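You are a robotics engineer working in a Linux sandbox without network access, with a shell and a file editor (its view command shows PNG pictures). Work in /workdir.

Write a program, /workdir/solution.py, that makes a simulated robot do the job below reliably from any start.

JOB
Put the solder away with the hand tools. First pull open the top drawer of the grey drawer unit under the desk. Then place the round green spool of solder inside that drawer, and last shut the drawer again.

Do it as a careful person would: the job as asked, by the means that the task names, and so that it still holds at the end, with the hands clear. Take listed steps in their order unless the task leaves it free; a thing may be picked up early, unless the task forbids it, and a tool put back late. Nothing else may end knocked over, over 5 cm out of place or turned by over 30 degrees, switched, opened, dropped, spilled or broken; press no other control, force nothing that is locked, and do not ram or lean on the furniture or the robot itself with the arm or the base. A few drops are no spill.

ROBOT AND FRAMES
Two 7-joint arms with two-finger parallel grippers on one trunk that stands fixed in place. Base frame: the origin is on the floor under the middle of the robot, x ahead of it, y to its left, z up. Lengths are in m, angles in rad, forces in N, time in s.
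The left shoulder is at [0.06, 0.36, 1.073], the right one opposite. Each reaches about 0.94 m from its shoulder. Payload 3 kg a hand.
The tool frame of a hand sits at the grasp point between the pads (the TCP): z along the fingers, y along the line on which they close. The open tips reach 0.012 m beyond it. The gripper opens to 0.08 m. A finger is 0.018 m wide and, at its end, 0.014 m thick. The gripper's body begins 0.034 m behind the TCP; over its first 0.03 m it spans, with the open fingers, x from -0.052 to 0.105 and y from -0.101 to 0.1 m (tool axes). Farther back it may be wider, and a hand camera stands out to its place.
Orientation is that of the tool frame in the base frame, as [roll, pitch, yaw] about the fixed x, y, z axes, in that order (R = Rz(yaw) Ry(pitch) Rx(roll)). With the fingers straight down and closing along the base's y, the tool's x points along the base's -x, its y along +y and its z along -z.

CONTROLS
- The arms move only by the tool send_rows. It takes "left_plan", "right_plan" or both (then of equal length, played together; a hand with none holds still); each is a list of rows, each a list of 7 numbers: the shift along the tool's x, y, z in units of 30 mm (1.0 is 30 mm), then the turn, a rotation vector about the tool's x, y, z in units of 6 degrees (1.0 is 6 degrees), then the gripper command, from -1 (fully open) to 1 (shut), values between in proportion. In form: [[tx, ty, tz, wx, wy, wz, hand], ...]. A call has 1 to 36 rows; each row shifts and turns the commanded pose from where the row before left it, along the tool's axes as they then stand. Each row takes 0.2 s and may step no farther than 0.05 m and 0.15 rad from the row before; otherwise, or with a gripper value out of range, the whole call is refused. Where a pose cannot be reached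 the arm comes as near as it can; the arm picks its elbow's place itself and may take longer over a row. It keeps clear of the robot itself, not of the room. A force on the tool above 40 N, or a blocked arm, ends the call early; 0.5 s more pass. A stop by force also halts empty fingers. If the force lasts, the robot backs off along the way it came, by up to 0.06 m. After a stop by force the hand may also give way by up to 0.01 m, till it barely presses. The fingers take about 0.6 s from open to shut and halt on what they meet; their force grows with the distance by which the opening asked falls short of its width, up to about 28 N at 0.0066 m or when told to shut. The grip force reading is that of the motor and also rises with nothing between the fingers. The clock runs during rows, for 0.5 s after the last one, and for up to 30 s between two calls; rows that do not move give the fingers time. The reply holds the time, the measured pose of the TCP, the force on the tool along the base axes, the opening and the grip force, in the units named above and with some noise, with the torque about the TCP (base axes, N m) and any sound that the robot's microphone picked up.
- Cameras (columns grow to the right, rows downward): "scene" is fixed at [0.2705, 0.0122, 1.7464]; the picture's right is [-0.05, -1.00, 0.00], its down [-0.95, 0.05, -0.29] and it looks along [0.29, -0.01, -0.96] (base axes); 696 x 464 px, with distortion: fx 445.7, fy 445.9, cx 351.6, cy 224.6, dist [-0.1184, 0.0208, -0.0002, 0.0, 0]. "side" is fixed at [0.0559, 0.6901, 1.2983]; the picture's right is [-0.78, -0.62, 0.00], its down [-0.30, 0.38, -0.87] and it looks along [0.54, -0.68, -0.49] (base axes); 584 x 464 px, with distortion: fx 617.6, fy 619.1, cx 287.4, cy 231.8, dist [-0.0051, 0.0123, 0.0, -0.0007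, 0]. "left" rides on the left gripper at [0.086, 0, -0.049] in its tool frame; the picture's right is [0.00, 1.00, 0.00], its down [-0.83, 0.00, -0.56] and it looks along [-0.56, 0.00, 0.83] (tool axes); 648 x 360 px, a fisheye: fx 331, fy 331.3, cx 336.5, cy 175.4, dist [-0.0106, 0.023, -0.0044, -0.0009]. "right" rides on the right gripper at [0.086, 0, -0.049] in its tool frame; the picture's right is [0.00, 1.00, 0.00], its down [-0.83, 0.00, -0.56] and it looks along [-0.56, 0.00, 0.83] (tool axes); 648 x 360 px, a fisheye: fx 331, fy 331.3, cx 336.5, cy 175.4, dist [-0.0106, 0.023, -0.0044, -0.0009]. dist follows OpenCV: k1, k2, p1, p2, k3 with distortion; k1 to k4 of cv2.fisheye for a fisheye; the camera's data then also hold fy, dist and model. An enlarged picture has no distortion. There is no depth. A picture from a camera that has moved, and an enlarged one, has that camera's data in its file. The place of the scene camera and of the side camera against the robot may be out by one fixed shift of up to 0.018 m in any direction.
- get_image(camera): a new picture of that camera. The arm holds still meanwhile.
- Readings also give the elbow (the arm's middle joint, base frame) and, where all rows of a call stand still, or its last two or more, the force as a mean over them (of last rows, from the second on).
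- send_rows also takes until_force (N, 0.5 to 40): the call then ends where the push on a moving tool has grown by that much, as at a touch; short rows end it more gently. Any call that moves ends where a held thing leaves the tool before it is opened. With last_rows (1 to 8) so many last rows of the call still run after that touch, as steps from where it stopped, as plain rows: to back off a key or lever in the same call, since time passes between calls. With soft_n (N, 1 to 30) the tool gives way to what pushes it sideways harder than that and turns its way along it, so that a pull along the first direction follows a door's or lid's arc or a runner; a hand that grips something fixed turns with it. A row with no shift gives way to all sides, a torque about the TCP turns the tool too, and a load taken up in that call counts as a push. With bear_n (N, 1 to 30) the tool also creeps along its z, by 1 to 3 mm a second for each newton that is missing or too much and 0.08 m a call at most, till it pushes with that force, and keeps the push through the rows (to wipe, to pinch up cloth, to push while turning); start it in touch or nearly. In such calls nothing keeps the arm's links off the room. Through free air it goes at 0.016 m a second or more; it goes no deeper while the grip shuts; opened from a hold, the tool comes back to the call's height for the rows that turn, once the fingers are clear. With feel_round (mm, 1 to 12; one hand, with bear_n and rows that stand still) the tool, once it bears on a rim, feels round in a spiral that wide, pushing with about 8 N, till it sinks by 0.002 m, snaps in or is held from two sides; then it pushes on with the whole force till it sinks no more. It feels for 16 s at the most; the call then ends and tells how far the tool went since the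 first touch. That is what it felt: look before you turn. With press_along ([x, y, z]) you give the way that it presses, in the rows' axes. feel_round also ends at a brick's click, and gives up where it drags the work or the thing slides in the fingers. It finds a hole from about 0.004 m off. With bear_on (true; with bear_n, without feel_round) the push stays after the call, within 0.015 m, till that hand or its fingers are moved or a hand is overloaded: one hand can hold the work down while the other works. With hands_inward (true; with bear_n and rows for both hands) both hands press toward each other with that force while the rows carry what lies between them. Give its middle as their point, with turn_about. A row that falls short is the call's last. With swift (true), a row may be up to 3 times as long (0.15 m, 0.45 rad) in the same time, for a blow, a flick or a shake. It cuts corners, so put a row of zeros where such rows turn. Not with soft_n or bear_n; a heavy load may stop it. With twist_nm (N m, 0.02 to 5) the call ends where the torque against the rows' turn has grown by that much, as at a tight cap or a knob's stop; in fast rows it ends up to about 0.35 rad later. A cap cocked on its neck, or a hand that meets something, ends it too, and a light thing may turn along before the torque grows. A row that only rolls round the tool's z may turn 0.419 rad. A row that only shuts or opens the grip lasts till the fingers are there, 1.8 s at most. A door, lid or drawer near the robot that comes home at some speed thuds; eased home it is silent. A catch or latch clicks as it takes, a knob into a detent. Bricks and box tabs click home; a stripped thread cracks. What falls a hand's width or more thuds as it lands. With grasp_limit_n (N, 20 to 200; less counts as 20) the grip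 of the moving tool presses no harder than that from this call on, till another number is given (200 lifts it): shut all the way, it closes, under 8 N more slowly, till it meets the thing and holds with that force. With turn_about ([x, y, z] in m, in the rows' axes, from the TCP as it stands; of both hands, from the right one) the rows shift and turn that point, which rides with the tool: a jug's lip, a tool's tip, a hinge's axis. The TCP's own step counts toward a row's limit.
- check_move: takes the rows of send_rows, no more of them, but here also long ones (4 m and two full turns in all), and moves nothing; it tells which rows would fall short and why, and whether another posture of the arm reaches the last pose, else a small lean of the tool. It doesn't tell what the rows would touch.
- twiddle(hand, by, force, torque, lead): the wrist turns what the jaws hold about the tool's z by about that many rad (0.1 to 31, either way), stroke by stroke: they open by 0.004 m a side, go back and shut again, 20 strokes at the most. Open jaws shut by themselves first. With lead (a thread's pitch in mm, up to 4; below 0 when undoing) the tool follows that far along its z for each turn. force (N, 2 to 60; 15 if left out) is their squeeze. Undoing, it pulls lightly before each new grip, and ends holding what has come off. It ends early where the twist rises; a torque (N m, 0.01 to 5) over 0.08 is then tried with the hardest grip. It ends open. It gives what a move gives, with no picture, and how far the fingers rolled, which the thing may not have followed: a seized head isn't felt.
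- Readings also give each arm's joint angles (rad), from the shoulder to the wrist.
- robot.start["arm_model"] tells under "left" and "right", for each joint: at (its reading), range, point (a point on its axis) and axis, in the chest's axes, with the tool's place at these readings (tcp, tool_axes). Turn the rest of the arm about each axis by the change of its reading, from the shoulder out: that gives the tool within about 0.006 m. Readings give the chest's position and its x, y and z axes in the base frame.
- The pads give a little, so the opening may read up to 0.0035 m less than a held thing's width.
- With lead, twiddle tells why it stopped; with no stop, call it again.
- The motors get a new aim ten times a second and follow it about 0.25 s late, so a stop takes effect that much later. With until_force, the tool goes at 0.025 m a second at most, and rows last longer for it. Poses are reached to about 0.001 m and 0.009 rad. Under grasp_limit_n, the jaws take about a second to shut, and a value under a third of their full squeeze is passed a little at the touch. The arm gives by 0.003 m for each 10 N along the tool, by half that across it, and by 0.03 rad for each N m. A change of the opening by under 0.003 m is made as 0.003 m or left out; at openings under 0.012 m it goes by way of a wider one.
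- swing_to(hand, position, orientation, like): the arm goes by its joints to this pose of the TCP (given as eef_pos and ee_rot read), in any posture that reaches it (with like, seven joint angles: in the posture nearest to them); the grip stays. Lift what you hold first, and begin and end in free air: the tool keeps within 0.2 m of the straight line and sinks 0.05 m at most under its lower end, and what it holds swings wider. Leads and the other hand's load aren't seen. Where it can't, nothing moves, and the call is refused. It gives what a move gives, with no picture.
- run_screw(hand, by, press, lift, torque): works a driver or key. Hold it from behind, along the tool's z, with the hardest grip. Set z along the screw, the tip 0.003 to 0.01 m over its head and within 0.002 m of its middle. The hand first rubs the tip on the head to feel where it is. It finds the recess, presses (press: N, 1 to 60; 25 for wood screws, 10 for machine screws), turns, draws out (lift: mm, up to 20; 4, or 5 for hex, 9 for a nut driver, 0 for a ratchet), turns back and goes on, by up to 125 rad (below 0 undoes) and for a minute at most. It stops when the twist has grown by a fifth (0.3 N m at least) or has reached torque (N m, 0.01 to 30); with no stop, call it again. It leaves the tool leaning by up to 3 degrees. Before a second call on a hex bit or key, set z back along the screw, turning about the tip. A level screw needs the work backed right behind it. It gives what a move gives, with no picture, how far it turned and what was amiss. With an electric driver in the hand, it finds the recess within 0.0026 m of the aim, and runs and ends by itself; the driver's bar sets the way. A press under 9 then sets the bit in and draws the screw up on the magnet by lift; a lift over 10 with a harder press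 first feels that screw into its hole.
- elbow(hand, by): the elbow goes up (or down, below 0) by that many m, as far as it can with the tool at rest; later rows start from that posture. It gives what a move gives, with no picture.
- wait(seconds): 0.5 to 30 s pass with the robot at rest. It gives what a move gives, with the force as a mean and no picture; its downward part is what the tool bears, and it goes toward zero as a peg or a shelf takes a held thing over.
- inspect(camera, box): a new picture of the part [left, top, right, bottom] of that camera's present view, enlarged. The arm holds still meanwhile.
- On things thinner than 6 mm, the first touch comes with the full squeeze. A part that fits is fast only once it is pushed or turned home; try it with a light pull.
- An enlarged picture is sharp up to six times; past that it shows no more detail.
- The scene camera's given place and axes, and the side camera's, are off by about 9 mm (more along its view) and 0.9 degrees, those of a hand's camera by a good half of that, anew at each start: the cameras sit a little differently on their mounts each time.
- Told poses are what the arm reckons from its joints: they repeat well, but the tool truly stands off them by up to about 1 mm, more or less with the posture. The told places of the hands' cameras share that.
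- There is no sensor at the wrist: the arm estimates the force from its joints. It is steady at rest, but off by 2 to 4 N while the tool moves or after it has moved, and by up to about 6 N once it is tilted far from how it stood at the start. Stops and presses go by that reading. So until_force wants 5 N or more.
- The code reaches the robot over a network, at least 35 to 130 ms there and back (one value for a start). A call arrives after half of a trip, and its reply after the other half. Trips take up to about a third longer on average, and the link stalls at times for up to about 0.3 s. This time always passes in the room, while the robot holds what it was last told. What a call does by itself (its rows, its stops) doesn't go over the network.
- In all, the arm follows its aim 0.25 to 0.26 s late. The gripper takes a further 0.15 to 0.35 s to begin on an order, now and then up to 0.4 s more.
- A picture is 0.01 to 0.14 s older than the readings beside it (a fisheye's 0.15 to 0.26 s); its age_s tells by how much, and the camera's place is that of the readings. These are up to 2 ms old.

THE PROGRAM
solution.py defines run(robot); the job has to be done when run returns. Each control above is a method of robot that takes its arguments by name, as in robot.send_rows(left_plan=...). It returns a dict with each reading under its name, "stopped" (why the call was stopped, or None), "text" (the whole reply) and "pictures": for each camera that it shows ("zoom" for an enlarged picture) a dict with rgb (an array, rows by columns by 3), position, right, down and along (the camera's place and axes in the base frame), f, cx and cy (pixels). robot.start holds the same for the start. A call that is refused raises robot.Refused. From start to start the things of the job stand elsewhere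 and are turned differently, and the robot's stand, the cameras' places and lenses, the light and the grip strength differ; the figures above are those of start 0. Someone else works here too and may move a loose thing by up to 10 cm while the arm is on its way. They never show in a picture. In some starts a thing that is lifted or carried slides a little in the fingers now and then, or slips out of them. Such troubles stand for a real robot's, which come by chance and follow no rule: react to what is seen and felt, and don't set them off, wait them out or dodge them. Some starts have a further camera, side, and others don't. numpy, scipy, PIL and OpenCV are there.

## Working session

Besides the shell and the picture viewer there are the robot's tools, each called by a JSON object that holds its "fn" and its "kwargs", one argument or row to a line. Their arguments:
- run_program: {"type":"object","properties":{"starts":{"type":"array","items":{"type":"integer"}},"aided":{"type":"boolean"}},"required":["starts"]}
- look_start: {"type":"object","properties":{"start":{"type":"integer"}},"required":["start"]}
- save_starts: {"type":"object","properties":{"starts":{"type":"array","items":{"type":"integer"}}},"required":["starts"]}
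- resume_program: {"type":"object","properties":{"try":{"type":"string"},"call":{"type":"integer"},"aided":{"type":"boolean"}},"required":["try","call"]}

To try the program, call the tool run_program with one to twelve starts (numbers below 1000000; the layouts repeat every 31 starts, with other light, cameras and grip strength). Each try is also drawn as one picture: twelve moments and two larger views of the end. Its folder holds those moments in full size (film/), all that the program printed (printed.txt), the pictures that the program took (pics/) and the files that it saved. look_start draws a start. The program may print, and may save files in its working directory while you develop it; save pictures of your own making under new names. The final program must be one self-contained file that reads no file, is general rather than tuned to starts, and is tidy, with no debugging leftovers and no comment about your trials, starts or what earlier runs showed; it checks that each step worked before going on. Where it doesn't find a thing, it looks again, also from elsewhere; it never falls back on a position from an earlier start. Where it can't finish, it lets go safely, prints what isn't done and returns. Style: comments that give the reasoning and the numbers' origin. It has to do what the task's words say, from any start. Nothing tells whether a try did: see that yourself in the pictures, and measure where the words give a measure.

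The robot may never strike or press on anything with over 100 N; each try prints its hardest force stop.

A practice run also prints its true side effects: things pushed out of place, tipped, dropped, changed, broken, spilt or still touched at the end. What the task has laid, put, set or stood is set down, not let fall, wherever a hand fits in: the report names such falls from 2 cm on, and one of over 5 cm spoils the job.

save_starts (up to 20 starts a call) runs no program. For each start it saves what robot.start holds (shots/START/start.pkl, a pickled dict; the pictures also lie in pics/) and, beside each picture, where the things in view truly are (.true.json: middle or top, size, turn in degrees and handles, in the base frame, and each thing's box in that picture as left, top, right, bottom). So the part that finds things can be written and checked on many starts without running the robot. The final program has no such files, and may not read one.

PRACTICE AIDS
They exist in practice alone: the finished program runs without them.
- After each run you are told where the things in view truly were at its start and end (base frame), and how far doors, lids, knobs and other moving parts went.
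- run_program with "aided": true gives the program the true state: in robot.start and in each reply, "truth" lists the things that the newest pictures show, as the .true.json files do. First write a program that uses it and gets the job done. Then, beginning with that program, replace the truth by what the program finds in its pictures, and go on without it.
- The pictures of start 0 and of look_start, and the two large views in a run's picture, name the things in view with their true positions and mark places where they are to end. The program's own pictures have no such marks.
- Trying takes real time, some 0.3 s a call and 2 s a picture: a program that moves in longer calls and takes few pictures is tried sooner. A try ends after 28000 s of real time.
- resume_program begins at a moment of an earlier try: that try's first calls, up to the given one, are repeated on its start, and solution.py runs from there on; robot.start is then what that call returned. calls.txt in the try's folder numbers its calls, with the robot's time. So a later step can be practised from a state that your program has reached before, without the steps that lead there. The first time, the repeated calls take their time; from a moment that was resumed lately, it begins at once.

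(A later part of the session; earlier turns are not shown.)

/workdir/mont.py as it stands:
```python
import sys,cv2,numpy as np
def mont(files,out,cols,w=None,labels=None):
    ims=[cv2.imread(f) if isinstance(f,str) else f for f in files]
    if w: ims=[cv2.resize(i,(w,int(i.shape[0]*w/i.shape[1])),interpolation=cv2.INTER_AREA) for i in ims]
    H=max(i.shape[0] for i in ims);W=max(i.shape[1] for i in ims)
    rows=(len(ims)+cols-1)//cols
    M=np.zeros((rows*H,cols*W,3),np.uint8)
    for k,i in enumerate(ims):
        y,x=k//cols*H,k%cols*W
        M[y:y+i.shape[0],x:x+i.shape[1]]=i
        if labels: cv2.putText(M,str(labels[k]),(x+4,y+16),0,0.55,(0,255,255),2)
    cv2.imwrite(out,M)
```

```bash
cd /workdir; cat > xlib.py <<'E'
import numpy as np, cv2, pickle, time
from scipy.spatial.transform import Rotation as Rot
np.set_printoptions(precision=4,suppress=True,linewidth=200)
UP=np.array([0,0,1.])
def frame(z,x):
    z=np.array(z,float);z/=np.linalg.norm(z);x=np.array(x,float);x=x-z*(x@z);x/=np.linalg.norm(x)
    return np.c_[x,np.cross(z,x),z]
class Kin:
    def __init__(s,start,hand):
        m=start['arm_model'][hand]
        C=np.array(start['chest axes']).T; o=np.array(start['chest position'])
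        s.at=np.array(m['at']); s.rng=np.array(m['range'])
        s.pt=np.array(m['point'])@C.T+o; s.ax=np.array(m['axis'])@C.T
        s.ax/=np.linalg.norm(s.ax,axis=1)[:,None]
        s.tcp=C@np.array(m['tcp'])+o; s.R=C@np.array(m['tool_axes']).T
    def fk(s,q):
        R=np.eye(3);t=np.zeros(3);P=[];A=[]
        for i in range(7):
            P.append(R@s.pt[i]+t);A.append(R@s.ax[i])
            k=s.ax[i];a=q[i]-s.at[i]
            K=np.array([[0,-k[2],k[1]],[k[2],0,-k[0]],[-k[1],k[0],0]])
            Ri=np.eye(3)+np.sin(a)*K+(1-np.cos(a))*K@K
            t=t+R@(s.pt[i]-Ri@s.pt[i]);R=R@Ri
        return R@s.tcp+t,R@s.R,np.array(P),np.array(A)
    def ik(s,p,R,q0,it=100):
        q=np.array(q0,float)
        for _ in range(it):
            t,Rt,P,A=s.fk(q)
            e=np.r_[p-t,0.3*Rot.from_matrix(R@Rt.T).as_rotvec()]
            if np.linalg.norm(e)<2e-4: break
            J=np.vstack([np.cross(A,t-P).T,0.3*A.T])
            dq=J.T@np.linalg.solve(J@J.T+(1e-4+0.02*np.linalg.norm(e))*np.eye(6),e)
            dq*=min(1,0.4/np.abs(dq).max())
            q=np.clip(q+dq,s.rng[:,0]+0.02,s.rng[:,1]-0.02)
        return q,np.linalg.norm(e)
class X:
    def __init__(s,robot):
        s.r=robot;s.last=robot.start;s.g={'left':-1,'right':-1}
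    def pose(s,h): return np.array(s.last[h+'_eef_pos']),Rot.from_euler('xyz',s.last[h+'_ee_rot']).as_matrix()
    def q(s,h): return np.array(s.last[h+'_joint angles'])
    def rep(s,h,tag=''):
        l=s.last;print(tag,'t',l['time'],h,l[h+'_eef_pos'],l[h+'_ee_rot'],'F',l[h+'_force'],'T',l[h+'_wrist_torque'],'w',l[h+'_width'],l[h+'_finger_force'],'q',l[h+'_joint angles'],l['stopped'])
    def rows(s,h,p,R=None,step=0.03,turn=0.1):
        p0,R0=s.pose(h);p=np.array(p,float);R=R0 if R is None else R
        w=Rot.from_matrix(R0.T@R).as_rotvec()
        n=int(max(1,np.ceil(np.linalg.norm(p-p0)/step),np.ceil(np.linalg.norm(w)/turn)))
        out=[]
        for i in range(n):
            Ri=R0@Rot.from_rotvec(w*i/n).as_matrix()
            out.append([*map(float,Ri.T@(p-p0)/n/0.03),*map(float,w/n/np.radians(6)),float(s.g[h])])
        return out
    def move(s,h,p,R=None,step=0.03,turn=0.1,tag='move',**kw):
        rows=s.rows(h,p,R,step,turn)
        for i in range(0,len(rows),36):
            s.last=s.r.send_rows(**{h+'_plan':rows[i:i+36]},**kw)
            if s.last['stopped']: break
        s.rep(h,tag)
    def grip(s,h,g,n=1,**kw):
        s.g[h]=g;s.last=s.r.send_rows(**{h+'_plan':[[0,0,0,0,0,0,g]]*n},**kw);s.rep(h,'grip')
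    def swing(s,h,p,R,like=None):
        kw={} if like is None else {'like':[float(a) for a in like]}
        s.last=s.r.swing_to(hand=h,position=[float(a) for a in p],orientation=[float(a) for a in Rot.from_matrix(R).as_euler('xyz')],**kw);s.rep(h,'swing')
    def pic(s,c,name,box=None):
        r=s.r.get_image(camera=c) if box is None else s.r.inspect(camera=c,box=box)
        P=r['pictures']['zoom' if box else c]
        pickle.dump(P,open(name+'.pkl','wb'));return P
E
cat > x1.py <<'E'
def run(robot):
    x=X(robot)
    print(robot.start.keys()); print(robot.start['truth'])
    D=frame([0,0,-1],[-1,0,0])
    x.move('left',[0.45,0.35,1.0],D)
    print(x.last['text'],x.last.keys(),x.last['pictures'].keys() if 'pictures' in x.last else None)
    x.move('right',[0.45,-0.2,0.9],D)
    x.pic('right','a1')
    x.pic('side','side1');x.pic('scene','scene1')
    x.move('right',[0.5,-0.03,0.8],D)
    x.pic('right','a2')
    x.move('right',[0.55,-0.03,0.68],frame([0.3,0,-1],[-1,0,0]))
    x.pic('right','a3')
    r=robot.inspect(camera='right',box=[216,80,456,260]);print(r['text'],r.keys(),{k:v for k,v in r['pictures']['zoom'].items() if k!='rgb'},r['pictures']['zoom']['rgb'].shape)
    x.pic('right','fing',[100,220,260,360])
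    x.move('right',[0.55,-0.18,0.68],frame([0.3,0,-1],[-1,0,0]))
    x.pic('right','a4')
    x.move('right',[0.5,-0.18,0.9],D)
    x.grip('right',1)
    x.pic('right','shut')
    x.move('left',[0.45,0.1,0.85],frame([0,0,-1],[0,1,0]))
    x.pic('left','l1')
    x.move('left',[0.45,0.12,0.88],frame([0,-0.8,-1],[0,1,0]))
    x.pic('left','l2')
E
cat xlib.py x1.py > solution.py
```

```text
(no output)
```

{"fn": "run_program", "kwargs": {
  "starts": [0],
  "aided": true
}}

```text
start 0: the program ran to its end; ended at 21 s after 20 calls; force stops 0; side effects: none; picture: runs/004_start0/film.png
truly, at the start (base frame, m): top drawer unit drawer middle [0.905, -0.03, 0.523], slid to 0.0 (shut 0.0, open 0.415); solder spool middle [0.822, 0.005, 0.763], turned -99.0 degrees; green pack plug middle [0.986, -0.227, 0.754], turned 132.0 degrees
truly, at the end (base frame, m): top drawer unit drawer middle [0.905, -0.03, 0.523], slid to 0.0 (shut 0.0, open 0.415); solder spool middle [0.822, 0.005, 0.763], turned -99.0 degrees
truly, parts that move: top drawer unit drawer slides from 0 (shut) to 415 (open) mm: 0 at the start, 0 to 0 on the way, 0 at the end
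32, -0.016, 0.942, 0.255]
right_elbow: [0.191, -0.3309, 1.3711]
left joints allow a turn about the tool's z of: [4.363, -2.793]
chest position: [0.0001, 0.0, 1.073]
chest axes: [[1.0, 0.0001, -0.0002], [-0.0001, 1.0, 0.0001], [0.0002, -0.0001, 1.0]] dict_keys(['stopped', 'text', 'time', 'left_eef_pos', 'left_ee_rot', 'left_force', 'left_wrist_torque', 'left_width', 'left_finger_force', 'left_joint angles', 'left_elbow', 'right_eef_pos', 'right_ee_rot', 'right_force', 'right_wrist_torque', 'right_width', 'right_finger_force', 'right_joint angles', 'right_elbow', "left joints allow a turn about the tool's z of", 'chest position', 'chest axes', 'truth', 'pictures']) dict_keys([])
move t 4.0 right [0.4492, -0.2006, 0.9] [-3.142, 0.002, -3.141] F [0.4, -1.2, -0.5] T [0.2, 0.08, -0.18] w 0.0799 0.1 q [0.239, -0.059, 0.154, 2.66, 0.016, 0.539, 0.379] None
move t 6.3 right [0.5004, -0.0292, 0.7996] [-3.14, -0.002, -3.141] F [-1.0, -2.4, -0.9] T [0.2, -0.06, -0.1] w 0.0799 0.1 q [0.461, 0.49, 0.168, 2.197, -0.178, 0.469, 0.77] None
move t 8.0 right [0.5496, -0.0299, 0.6804] [3.138, 0.286, 3.138] F [0.8, -2.6, -1.5] T [0.22, 0.08, 0.0] w 0.0799 0.1 q [0.801, 0.871, -0.225, 2.049, -0.377, 0.009, 1.054] None
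2.50 times; it has an f, cx and cy of its own dict_keys(['stopped', 'text', '2.50 times; it has an f, cx and cy of its own', 'truth', 'pictures']) {'position': array([ 0.452 , -0.0285,  0.7042]), 'right': array([0.0017, 1.    , 0.0034]), 'down': array([ 0.6338, -0.0037,  0.7735]), 'along': array([ 0.7735,  0.0008, -0.6338]), 'f': 827.9, 'cx': 325.3, 'cy': 339.2, 'age_s': 0.224} (648, 648, 3)
move t 10.2 right [0.5503, -0.1799, 0.6806] [3.14, 0.297, -3.138] F [0.1, -1.8, -1.2] T [0.41, 0.18, -0.05] w 0.0799 0.1 q [0.625, 0.822, -0.314, 2.281, -0.466, -0.236, 0.904] None
move t 12.7 right [0.5, -0.179, 0.8993] [-3.14, -0.004, 3.138] F [0.2, -0.1, -1.0] T [0.02, 0.05, 0.02] w 0.0799 0.1 q [0.059, 0.086, 0.326, 2.475, -0.051, 0.59, 0.431] None
grip t 14.3 right [0.5003, -0.1789, 0.8993] [-3.14, -0.004, 3.138] F [0.3, -0.4, -0.9] T [0.01, 0.05, 0.02] w 0.0 22.2 q [0.059, 0.086, 0.326, 2.475, -0.051, 0.59, 0.431] None
move t 18.3 left [0.4502, 0.1, 0.8496] [-3.14, -0.004, 1.573] F [1.8, -0.5, -3.1] T [-0.06, 0.22, -0.07] w 0.0799 0.0 q [0.382, 0.195, 0.194, 2.503, -0.093, 0.452, -0.915] None
move t 20.4 left [0.4502, 0.1195, 0.8809] [-3.141, 0.681, 1.565] F [0.7, -1.0, -0.4] T [-0.31, -0.13, -0.28] w 0.0799 0.1 q [-0.084, 0.101, 0.534, 2.571, 1.319, 0.576, -2.314] None
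```

```bash
cd /workdir; ls runs/004_start0 runs/004_start0/*/ ; cat runs/004_start0/calls.txt | cut -c1-200; python3 -c "
from mont import *
import pickle
R='runs/004_start0/'
L=lambda n: pickle.load(open(R+n+'.pkl','rb'))['rgb'][...,::-1].copy()
N=['a1','a2','a3','a4','shut','l1','l2','side1','scene1']
mont([L(n) for n in N],'v/a.png',3,None,N)
"
```

```text
runs/004_start0:
a1.pkl
a2.pkl
a3.pkl
a4.pkl
calls.txt
film
film.png
fing.pkl
l1.pkl
l2.pkl
pics
printed.txt
scene1.pkl
shut.pkl
side1.pkl
solution.py

runs/004_start0/film/:
00_0s.png
01_0s.png
02_4s.png
03_4s.png
04_4s.png
05_10s.png
06_10s.png
07_18s.png
08_18s.png
09_18s.png
10_21s.png
11_21s.png

runs/004_start0/pics/:
000_left.json
000_left.png
000_right.json
000_right.png
000_scene.json
000_scene.png
000_side.json
000_side.png
003_right.json
003_right.png
004_side.json
004_side.png
005_scene.json
005_scene.png
007_right.json
007_right.png
009_right.json
009_right.png
010_zoom.json
010_zoom.png
011_zoom.json
011_zoom.png
014_right.json
014_right.png
017_right.json
017_right.png
020_left.json
020_left.png
022_left.json
022_left.png
1 2.0 s send_rows
2 4.0 s send_rows
3 4.1 s get_image
4 4.2 s get_image
5 4.3 s get_image
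6 6.3 s send_rows
7 6.4 s get_image
8 8.0 s send_rows
9 8.2 s get_image
10 8.3 s inspect
11 8.4 s inspect
12 10.2 s send_rows
13 10.3 s get_image
14 12.7 s send_rows
15 14.3 s send_rows
16 14.3 s get_image
17 18.3 s send_rows
18 18.4 s get_image
19 20.4 s send_rows
20 20.5 s get_image
```

View /workdir/v/a.png

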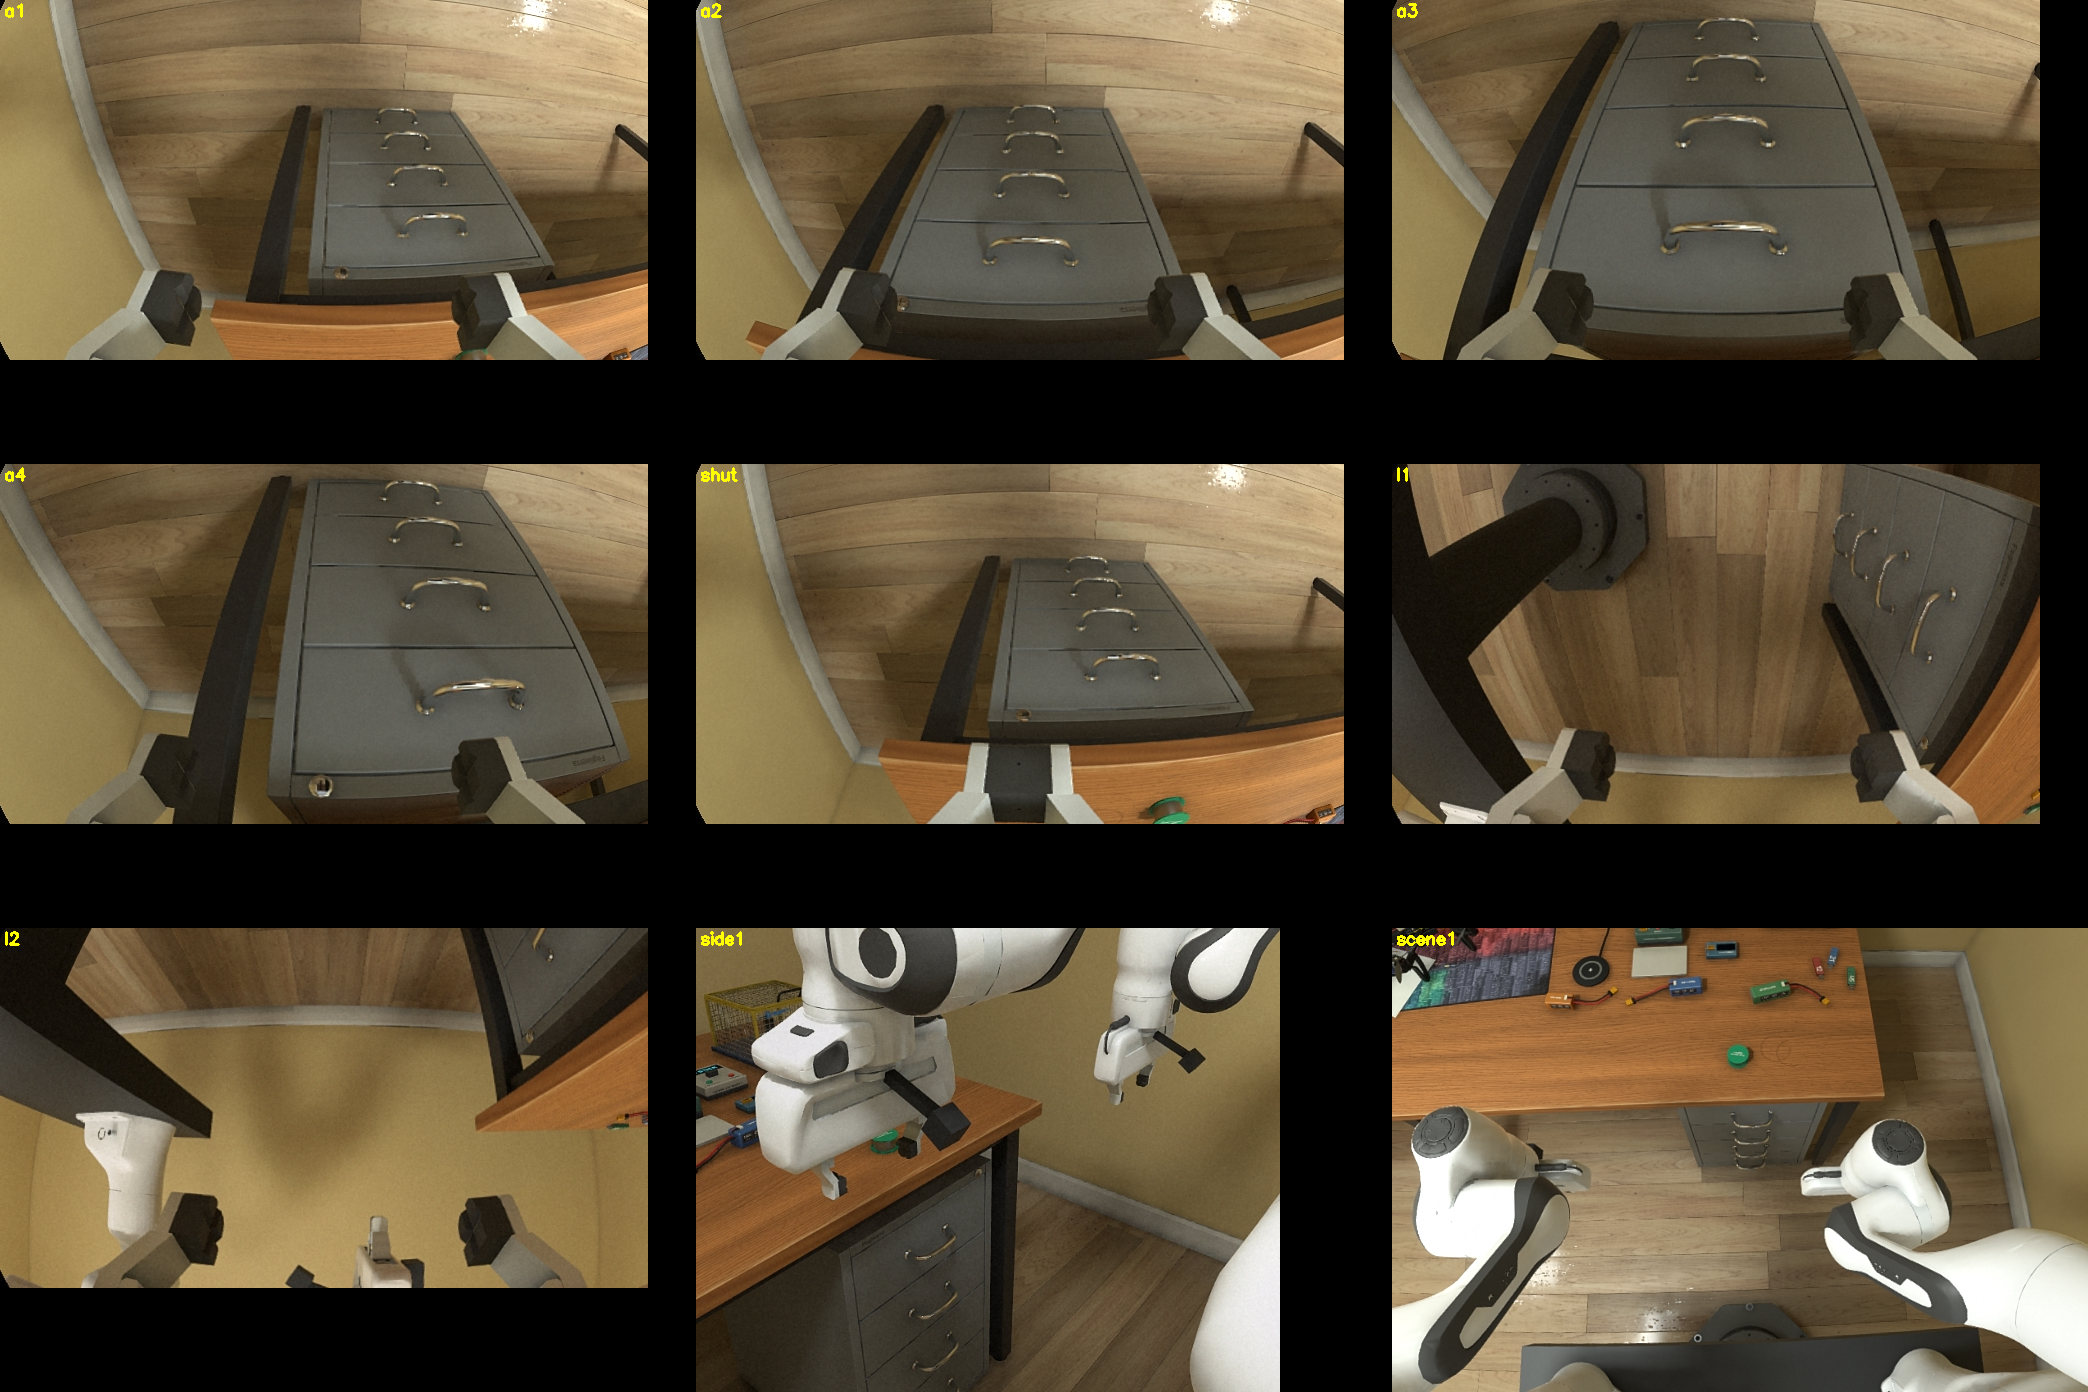

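```bash
cd /workdir; cat > cam.py <<'E'
import numpy as np,cv2,pickle,json
np.set_printoptions(precision=4,suppress=True,linewidth=200)
class Cam:
    def __init__(s,P):
        s.rgb=P['rgb'];s.o=np.array(P['position'],float)
        A=np.array([P['right'],P['down'],P['along']],float);u,_,vt=np.linalg.svd(A);s.A=u@vt
        s.f=np.array([P['f'],P.get('fy',P['f'])]);s.c=np.array([P['cx'],P['cy']]);s.k=np.array(P.get('dist',[0]*5),float);s.fish=P.get('model')=='fisheye'
    def px(s,X):
        v=(np.asarray(X,float)-s.o)@s.A.T;k=s.k
        if s.fish:
            r=np.hypot(v[...,0],v[...,1])+1e-12;th=np.arctan2(r,v[...,2]);t2=th*th
            d=v[...,:2]*(th*(1+t2*(k[0]+t2*(k[1]+t2*(k[2]+t2*k[3]))))/r)[...,None]
        else:
            n=v[...,:2]/v[...,2:];r2=(n*n).sum(-1);x,y=n[...,0],n[...,1]
            d=n*(1+r2*(k[0]+r2*(k[1]+r2*k[4])))[...,None]+np.stack([2*k[2]*x*y+k[3]*(r2+2*x*x),k[2]*(r2+2*y*y)+2*k[3]*x*y],-1)
        return d*s.f+s.c
    def ray(s,uv):
        uv=np.asarray(uv,float);K=np.array([[s.f[0],0,s.c[0]],[0,s.f[1],s.c[1]],[0,0,1]])
        n=(cv2.fisheye.undistortPoints if s.fish else cv2.undistortPoints)(uv.reshape(-1,1,2),K,s.k).reshape(uv.shape)
        v=np.concatenate([n,np.ones(n.shape[:-1]+(1,))],-1)@s.A
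        return v/np.linalg.norm(v,axis=-1,keepdims=True)
    def on(s,uv,ax,val):
        r=s.ray(uv);return s.o+r*((val-s.o[ax])/r[...,ax])[...,None]
    def rect(s,o,a,b,w,h,res):
        u,v=np.meshgrid(np.arange(w)*res,np.arange(h)*res)
        m=s.px(np.array(o)+u[...,None]*np.array(a)+v[...,None]*np.array(b)).astype(np.float32)
        return cv2.remap(s.rgb,m[...,0],m[...,1],cv2.INTER_CUBIC)
def tri(obs):
    A=np.zeros((3,3));b=np.zeros(3)
    for c,uv in obs:
        r=c.ray(uv);M=np.eye(3)-np.outer(r,r);A+=M;b+=M@c.o
    return np.linalg.solve(A,b)
def load(p):
    if p.endswith('.pkl'): return Cam(pickle.load(open(p,'rb')))
    P=json.load(open(p[:-4]+'.json'));P['rgb']=cv2.imread(p)[...,::-1].copy();return Cam(P)
E
python3 -c "
from cam import *
from mont import *
R='runs/004_start0/'
a1,a2,a3,a4,l1=[load(R+n+'.pkl') for n in ['a1','a2','a3','a4','l1']]
print('footR',tri([(a3,(1668-1392,248)),(a4,(425,706-464)),(a2,(989-696,261)),(a1,(403,232))]))
print('footL',tri([(a3,(1778-1392,248)),(a4,(516,703-464)),(a2,(1072-696,261)),(a1,(462,231))]))
print('lock',tri([(a4,(320,787-464)),(a2,(903-696,303)),(a1,(342,273))]))
print('desk corner',tri([(a2,(755-696,321)),(a1,(216,302))]),tri([(a2,(746-696,335)),(a1,(211,318))]))
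ims=[]
for c in (a1,a3,a4):
    im=c.rect([0.755,0.25,0.8],[0,-1,0],[0,0,-1],600,800,0.001)[...,::-1].copy()
    for k in range(0,800,50): cv2.line(im,(0,k),(15,k),(0,255,255));cv2.putText(im,'%.2f'%(0.8-k/1000),(18,k+4),0,0.4,(0,255,255))
    for k in range(0,600,50): cv2.line(im,(k,785),(k,800),(0,255,255));cv2.putText(im,'%.2f'%(0.25-k/1000),(k-15,780),0,0.4,(0,255,255))
    ims.append(im)
mont(ims,'v/a.png',3)
mont([R+'pics/010_zoom.png',R+'pics/011_zoom.png'],'v/b.png',2)
"
```

```text
footR [ 0.7487 -0.0882  0.5543]
footL [0.7534 0.0229 0.5522]
lock [ 0.7562 -0.1923  0.6314]
desk corner [ 0.7039 -0.3517  0.7268] [ 0.704  -0.3532  0.7496]
```

View /workdir/v/a.png

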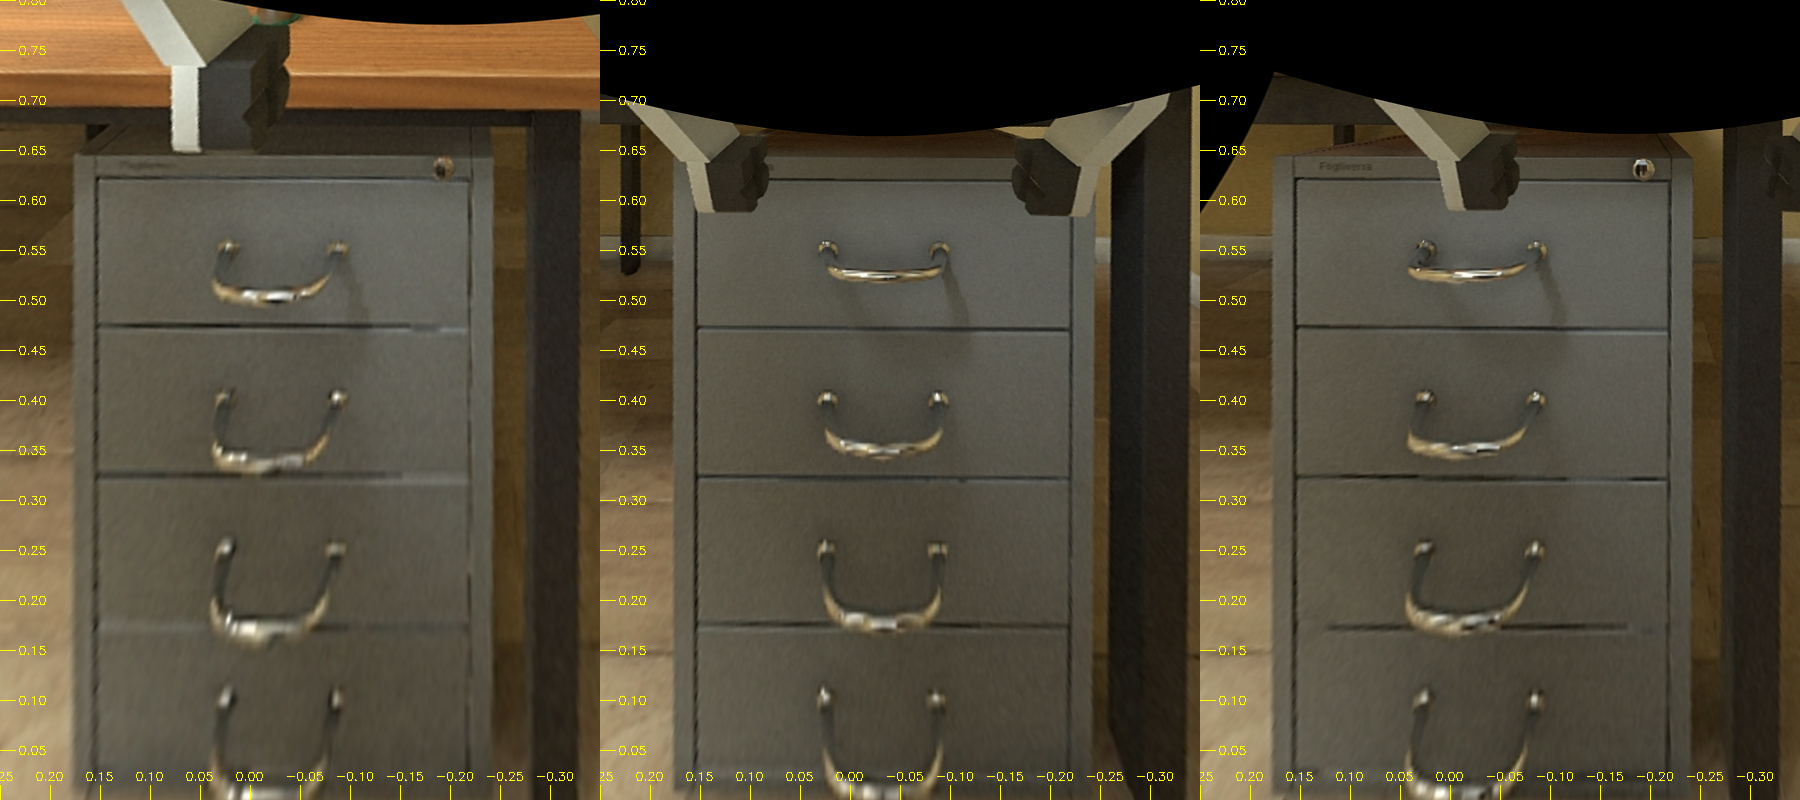

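View /workdir/v/b.png

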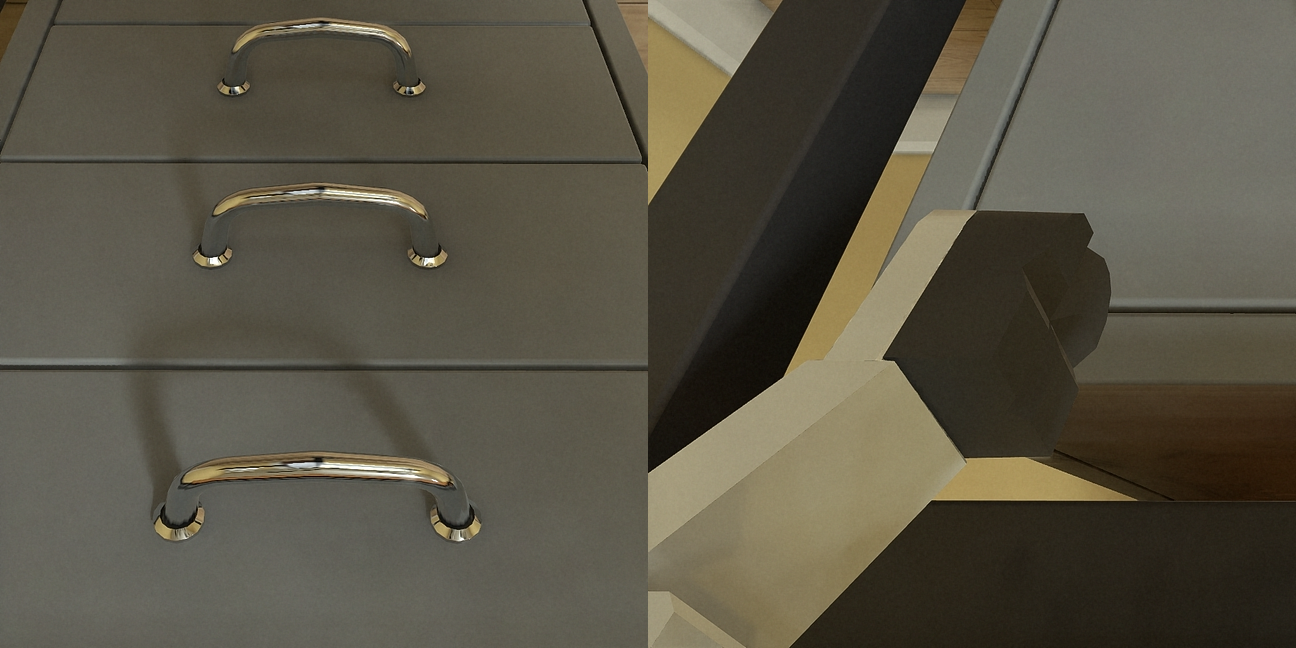

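```bash
cd /workdir; python3 -c "
from cam import *
R='runs/004_start0/'
sc,l1,l2=[load(R+n+'.pkl') for n in ['scene1','l1','l2']]
print('plate',sc.on([(130,418),(586,400)],2,0.74))
print('plate l2',tri([(l2,(212,1112-928)),(sc,(586,400))]), l2.on([(212,1112-928),(211,1137-928)],1,-0.48))
print('wall',sc.on([(1955-1392,966-928),(2018-1392,1220-928)],2,0))
print('pedestal',l1.on([(1560-1392,486-464),(1570-1392,552-464),(1580-1392,525-464)],2,0.06))
"
cat > x2.py <<'E'
def gripR(n,p,psi,side):
    n=np.array(n,float);z=-n*np.cos(p)-UP*np.sin(p);y=side*(UP*np.cos(p)-n*np.sin(p))
    R=np.c_[np.cross(y,z),y,z]
    return Rot.from_rotvec(side*y*psi).as_matrix()@R
def run(robot):
    x=X(robot);h='right'
    T={t['name']:t for t in robot.start['truth']}
    H=np.array(T['top drawer unit drawer']['handles'][0]);n=np.array(T['top drawer unit drawer']['axis']);n/=np.linalg.norm(n)
    K=Kin(robot.start,h)
    D=frame([0,0,-1],[-1,0,0])
    x.move('left',[0.4,0.4,1.05],D)
    x.move(h,[0.42,-0.2,0.85],D)
    R=gripR(n,np.radians(25),np.radians(0),1)
    pre=H+n*0.12+UP*0.02
    q,e=K.ik(pre,R,[0.47,1.36,0.2,1.6,-2.4,1.1,-1.9]);print(q,e)
    x.grip(h,0)
    x.swing(h,pre,R,q);print(x.last['text'])
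    x.pic(h,'pre');x.pic('side','side1')
    print(robot.check_move(right_plan=x.rows(h,H,R))['text'])
    x.move(h,H+n*0.05,R)
    x.pic(h,'pre2')
    x.move(h,H,R,until_force=10,step=0.01)
    x.pic(h,'at')
    x.grip(h,1)
    x.pic(h,'shut');x.pic('side','side2')
    print(robot.check_move(right_plan=x.rows(h,H+n*0.4,R))['text'])
    for d in (0.02,0.06,0.12,0.2,0.27,0.33):
        x.move(h,H+n*d,R,step=0.015);print(x.last['truth'][0], [l for l in x.last['text'].split('\n') if 'left' not in l and 'right_' not in l and 'chest' not in l])
        x.pic('scene','sc%d'%(d*100))
    x.pic('side','side3')
    x.grip(h,0)
    x.move(h,H+n*0.38,R)
    x.move('left',[0.5,0.0,0.85],D)
    x.pic('left','in1')
    x.move('left',[0.45,0.0,0.75],frame([-0.3,0,-1],[-1,0,0]))
    x.pic('left','in2')
    print(robot.get_image(camera='left')['truth'])
E
cat xlib.py x2.py > solution.py
```

```text
plate [[ 0.1611  0.5029  0.74  ]
 [ 0.1469 -0.5004  0.74  ]]
plate l2 [ 0.1363 -0.5415  0.6586] [[ 0.1612 -0.48    0.6752]
 [ 0.1646 -0.48    0.7336]]
wall [[ 1.7194 -1.114   0.    ]
 [ 0.4579 -1.1257  0.    ]]
pedestal [[-0.0013  0.1099  0.06  ]
 [-0.0035 -0.0829  0.06  ]
 [ 0.0429 -0.0066  0.06  ]]
```

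{"fn": "run_program", "kwargs": {
  "starts": [0],
  "aided": true
}}

```text
start 0: the program ran to its end; ended at 35 s after 35 calls; force stops 0; side effects: none; picture: runs/005_start0/film.png
truly, at the start (base frame, m): top drawer unit drawer middle [0.905, -0.03, 0.523], slid to 0.0 (shut 0.0, open 0.415); solder spool middle [0.822, 0.005, 0.763], turned -99.0 degrees; green pack plug middle [0.986, -0.227, 0.754], turned 132.0 degrees
truly, at the end (base frame, m): top drawer unit drawer middle [0.605, -0.03, 0.523], slid to 0.3006 (shut 0.0, open 0.415); solder spool middle [0.822, 0.005, 0.763], turned -99.0 degrees; top drawer unit drawer inside top [0.7, -0.03, 0.482], turned -90.0 degrees; nut driver middle [0.52, 0.0, 0.498], turned -90.0 degrees; cross screwdriver middle [0.575, 0.01, 0.498], turned -90.0 degrees; pliers middle [0.653, 0.019, 0.49], turned -90.0 degrees; insulating tape middle [0.66, -0.15, 0.492], turned -90.0 degrees; hex key middle [0.74, -0.05, 0.485], turned -90.0 degrees; hex key middle [0.74, 0.07, 0.485], turned -90.0 degrees; insulating tape middle [0.76, -0.155, 0.492], turned -90.0 degrees; marker pen middle [0.8, 0.05, 0.492], turned -90.0 degrees
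truly, parts that move: top drawer unit drawer slides from 0 (shut) to 415 (open) mm: 0 at the start, 0 to 300.6 on the way, 300.6 at the end; second drawer unit drawer slides from 0 (shut) to 415 (open) mm: 0 at the start, 0 to 0 on the way, 0 at the end; third drawer unit drawer slides from 0 (shut) to 415 (open) mm: 0 at the start, 0 to 0 on the way, 0 at the end
tool's z of: [1.396, -1.92]"]
grip t 27.9 right [0.4191, -0.0303, 0.5462] [2.009, -0.007, 1.569] F [1.6, -2.2, -2.0] T [0.27, 0.08, 0.13] w 0.0396 0.1 q [0.696, 1.262, 0.243, 1.979, -2.33, 1.361, -1.665] None
move t 28.7 right [0.4183, -0.0302, 0.5463] [2.009, 0.011, 1.578] F [0.9, -2.4, -3.8] T [0.44, -0.07, 0.34] w 0.0396 0.0 q [0.702, 1.26, 0.239, 1.981, -2.327, 1.36, -1.681] None
move t 33.7 left [0.4986, 0.0006, 0.8506] [3.142, 0.0, -3.141] F [0.5, -0.4, -3.6] T [-0.03, 0.16, -0.16] w 0.0799 0.1 q [0.197, 0.45, 0.482, 2.149, -0.354, 0.62, 0.929] None
move t 35.2 left [0.4498, 0.0005, 0.7505] [-3.141, -0.289, 3.138] F [0.7, -1.2, -0.6] T [-0.04, 0.16, -0.09] w 0.0799 0.1 q [0.093, 0.744, 0.585, 2.066, -0.349, 0.703, 0.89] None
[{'name': 'top drawer unit drawer', 'centre': [0.605, -0.03, 0.523], 'handles': [[0.419, -0.03, 0.546]], 'moves': 'slides', 'axis': [-1.0, 0.0, 0.0], 'now': 0.3006, 'shut_open': [0.0, 0.415]}, {'name': 'solder spool', 'centre': [0.822, 0.005, 0.763], 'size': [0.052, 0.052, 0.026], 'yaw': -99.0, 'tilt': 0, 'foot_top_z': [0.75, 0.776]}, {'name': 'top drawer unit drawer inside', 'top': [0.7, -0.03, 0.482], 'size': [0.34, 0.442], 'yaw': -90.0}, {'name': 'nut driver', 'centre': [0.52, 0.0, 0.498], 'size': [0.229, 0.034, 0.03], 'yaw': -90.0, 'tilt': 0, 'foot_top_z': [0.482, 0.513], 'handles': [[0.52, 0.068, 0.497]]}, {'name': 'cross screwdriver', 'centre': [0.575, 0.01, 0.498], 'size': [0.204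, 0.034, 0.031], 'yaw': -90.0, 'tilt': 0, 'foot_top_z': [0.482, 0.513], 'handles': [[0.575, 0.066, 0.497]]}, {'name': 'pliers', 'centre': [0.653, 0.019, 0.49], 'size': [0.173, 0.04, 0.016], 'yaw': -90.0, 'tilt': 1, 'foot_top_z': [0.481, 0.499], 'handles': [[0.66, 0.059, 0.49]]}, {'name': 'insulating tape', 'centre': [0.66, -0.15, 0.492], 'size': [0.062, 0.062, 0.019], 'yaw': -90.0, 'tilt': 0, 'foot_top_z': [0.482, 0.501]}, {'name': 'hex key', 'centre': [0.74, -0.05, 0.485], 'size': [0.095, 0.036, 0.005], 'yaw': -90.0, 'tilt': 0, 'foot_top_z': [0.482, 0.487], 'handles': [[0.725, -0.041, 0.485]]}, {'name': 'hex key', 'centre': [0.74, 0.07, 0.485], 'size': [0.095, 0.036, 0.005], 'yaw': -90.0, 'tilt': 0, 'foot_top_z': [0.482, 0.487], 'handles': [[0.725, 0.079, 0.485]]}, {'name': 'insulating tape', 'centre': [0.76, -0.155, 0.492], 'size': [0.062, 0.062, 0.019], 'yaw': -90.0, 'tilt': 0, 'foot_top_z': [0.482, 0.501]}, {'name': 'marker pen', 'centre': [0.8, 0.05, 0.492], 'size': [0.135, 0.02, 0.018], 'yaw': -90.0, 'tilt': 0, 'foot_top_z': [0.482, 0.501]}]
```

```bash
cd /workdir; grep -v "^left_\|^right_\|^chest" runs/005_start0/printed.txt | cut -c1-420 | head -50; python3 -c "
from mont import *
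import pickle
R='runs/005_start0/'
L=lambda n: pickle.load(open(R+n+'.pkl','rb'))['rgb'][...,::-1].copy()
N=['pre','at','shut','side2','sc33','side3','in1','in2']
mont([L(n) for n in N],'v/a.png',3,None,N)
"
```

```text
move t 3.2 left [0.4006, 0.4, 1.0504] [3.142, 0.0, -3.141] F [3.4, -1.2, -3.0] T [0.09, 0.37, -0.07] w 0.0799 0.1 q [-0.045, -0.63, -0.068, 2.721, -0.047, 1.051, -0.079] None
move t 5.7 right [0.4193, -0.2003, 0.8495] [-3.142, 0.0, -3.141] F [1.3, -2.0, -0.9] T [0.35, 0.12, -0.09] w 0.0799 0.1 q [0.255, 0.03, 0.161, 2.749, -0.014, 0.361, 0.429] None
[ 0.4806  1.2946  0.1918  1.6385 -2.4879  1.0601 -1.8759] 1.0126382278666792e-05
grip t 6.9 right [0.4194, -0.2003, 0.8496] [-3.142, 0.0, -3.141] F [1.2, -2.0, -0.8] T [0.37, 0.13, -0.09] w 0.04 0.1 q [0.253, 0.03, 0.161, 2.749, -0.014, 0.363, 0.428] None
swing t 11.0 right [0.5997, -0.0301, 0.5653] [2.005, 0.002, 1.574] F [0.1, -2.4, -3.1] T [0.56, -0.26, 0.35] w 0.04 0.0 q [0.534, 1.29, 0.14, 1.632, -2.459, 1.033, -1.843] None
time: 11.0
every row is in reach
move t 12.6 right [0.6702, -0.0306, 0.5467] [2.007, 0.0, 1.571] F [0.3, -1.7, -3.3] T [0.34, -0.21, 0.3] w 0.04 0.0 q [0.494, 1.443, 0.106, 1.314, -2.459, 0.871, -1.929] None
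move t 15.3 right [0.7204, -0.0301, 0.5459] [2.007, -0.002, 1.573] F [-0.6, -2.6, -3.5] T [0.41, -0.22, 0.27] w 0.04 0.1 q [0.445, 1.566, 0.117, 1.047, -2.443, 0.744, -2.04] None
grip t 16.8 right [0.7204, -0.0299, 0.5462] [2.006, -0.005, 1.562] F [0.4, -2.7, -2.3] T [0.51, -0.25, 0.3] w 0.0115 27.9 q [0.445, 1.567, 0.12, 1.047, -2.433, 0.75, -2.042] None
right hand would fall short: row 11, 12, 13, 14 (row 11: the arm would meet the robot's body; short by 0.013 m and 0.0 rad; no clear posture reaches the last pose from here)
move t 18.2 right [0.7005, -0.0299, 0.5462] [2.009, -0.009, 1.572] F [1.8, 0.4, -2.2] T [0.82, -0.46, -0.04] w 0.0115 28.0 q [0.466, 1.51, 0.108, 1.164, -2.457, 0.791, -1.977] None
{'name': 'top drawer unit drawer', 'centre': [0.886, -0.03, 0.523], 'handles': [[0.7, -0.03, 0.546]], 'moves': 'slides', 'axis': [-1.0, 0.0, 0.0], 'now': 0.0196, 'shut_open': [0.0, 0.415]} ['time: 18.2', "right joints allow a turn about the tool's z of: [4.363, -1.92]"]
move t 19.5 right [0.6606, -0.03, 0.5462] [2.004, -0.005, 1.571] F [1.3, -2.4, -0.7] T [0.82, -0.31, 0.36] w 0.0115 28.0 q [0.492, 1.429, 0.119, 1.353, -2.471, 0.901, -1.913] None
{'name': 'top drawer unit drawer', 'centre': [0.846, -0.03, 0.523], 'handles': [[0.661, -0.03, 0.546]], 'moves': 'slides', 'axis': [-1.0, 0.0, 0.0], 'now': 0.0595, 'shut_open': [0.0, 0.415]} ['time: 19.5', "right joints allow a turn about the tool's z of: [4.363, -1.92]"]
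move t 21.2 right [0.5996, -0.0301, 0.5464] [2.007, 0.007, 1.571] F [3.0, 0.1, 0.1] T [0.79, -0.29, 0.2] w 0.0115 27.7 q [0.541, 1.347, 0.136, 1.573, -2.454, 1.031, -1.85] None
{'name': 'top drawer unit drawer', 'centre': [0.785, -0.03, 0.523], 'handles': [[0.6, -0.03, 0.546]], 'moves': 'slides', 'axis': [-1.0, 0.0, 0.0], 'now': 0.1203, 'shut_open': [0.0, 0.415]} ['time: 21.2', "right joints allow a turn about the tool's z of: [4.189, -2.269]"]
move t 23.1 right [0.5201, -0.0302, 0.5463] [2.006, 0.005, 1.571] F [3.4, -0.8, 1.1] T [0.96, -0.2, 0.28] w 0.0115 28.2 q [0.606, 1.286, 0.173, 1.789, -2.414, 1.189, -1.765] None
{'name': 'top drawer unit drawer', 'centre': [0.705, -0.03, 0.523], 'handles': [[0.52, -0.03, 0.546]], 'moves': 'slides', 'axis': [-1.0, 0.0, 0.0], 'now': 0.2, 'shut_open': [0.0, 0.415]} ['time: 23.1', "right joints allow a turn about the tool's z of: [4.189, -2.269]"]
move t 24.9 right [0.4497, -0.0304, 0.5462] [2.009, -0.005, 1.571] F [3.7, 1.5, 0.7] T [0.77, -0.04, 0.22] w 0.0115 28.2 q [0.661, 1.264, 0.223, 1.932, -2.365, 1.312, -1.695] None
{'name': 'top drawer unit drawer', 'centre': [0.635, -0.03, 0.523], 'handles': [[0.45, -0.03, 0.546]], 'moves': 'slides', 'axis': [-1.0, 0.0, 0.0], 'now': 0.2702, 'shut_open': [0.0, 0.415]} ['time: 24.9', "right joints allow a turn about the tool's z of: [4.189, -2.094]"]
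move t 26.3 right [0.4193, -0.0302, 0.5464] [2.009, -0.007, 1.569] F [4.9, -0.4, 0.2] T [0.63, -0.12, 0.11] w 0.0115 27.8 q [0.695, 1.262, 0.243, 1.979, -2.33, 1.361, -1.667] None
{'name': 'top drawer unit drawer', 'centre': [0.605, -0.03, 0.523], 'handles': [[0.419, -0.03, 0.546]], 'moves': 'slides', 'axis': [-1.0, 0.0, 0.0], 'now': 0.3006, 'shut_open': [0.0, 0.415]} ['time: 26.3', "right hand out of reach, approached as far as the arm can: row 3 (row 3: the arm would meet the robot's body; short by 0.014 m and 0.0 rad)", "right joints allow a turn about the tool's z of: [1.396, -1.92]"]
grip t 27.9 right [0.4191, -0.0303, 0.5462] [2.009, -0.007, 1.569] F [1.6, -2.2, -2.0] T [0.27, 0.08, 0.13] w 0.0396 0.1 q [0.696, 1.262, 0.243, 1.979, -2.33, 1.361, -1.665] None
move t 28.7 right [0.4183, -0.0302, 0.5463] [2.009, 0.011, 1.578] F [0.9, -2.4, -3.8] T [0.44, -0.07, 0.34] w 0.0396 0.0 q [0.702, 1.26, 0.239, 1.981, -2.327, 1.36, -1.681] None
move t 33.7 left [0.4986, 0.0006, 0.8506] [3.142, 0.0, -3.141] F [0.5, -0.4, -3.6] T [-0.03, 0.16, -0.16] w 0.0799 0.1 q [0.197, 0.45, 0.482, 2.149, -0.354, 0.62, 0.929] None
move t 35.2 left [0.4498, 0.0005, 0.7505] [-3.141, -0.289, 3.138] F [0.7, -1.2, -0.6] T [-0.04, 0.16, -0.09] w 0.0799 0.1 q [0.093, 0.744, 0.585, 2.066, -0.349, 0.703, 0.89] None
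[{'name': 'top drawer unit drawer', 'centre': [0.605, -0.03, 0.523], 'handles': [[0.419, -0.03, 0.546]], 'moves': 'slides', 'axis': [-1.0, 0.0, 0.0], 'now': 0.3006, 'shut_open': [0.0, 0.415]}, {'name': 'solder spool', 'centre': [0.822, 0.005, 0.763], 'size': [0.052, 0.052, 0.026], 'yaw': -99.0, 'tilt': 0, 'foot_top_z': [0.75, 0.776]}, {'name': 'top drawer unit drawer inside', 'top': [0.7, -0.03, 0.482], 'size': [0.34
```

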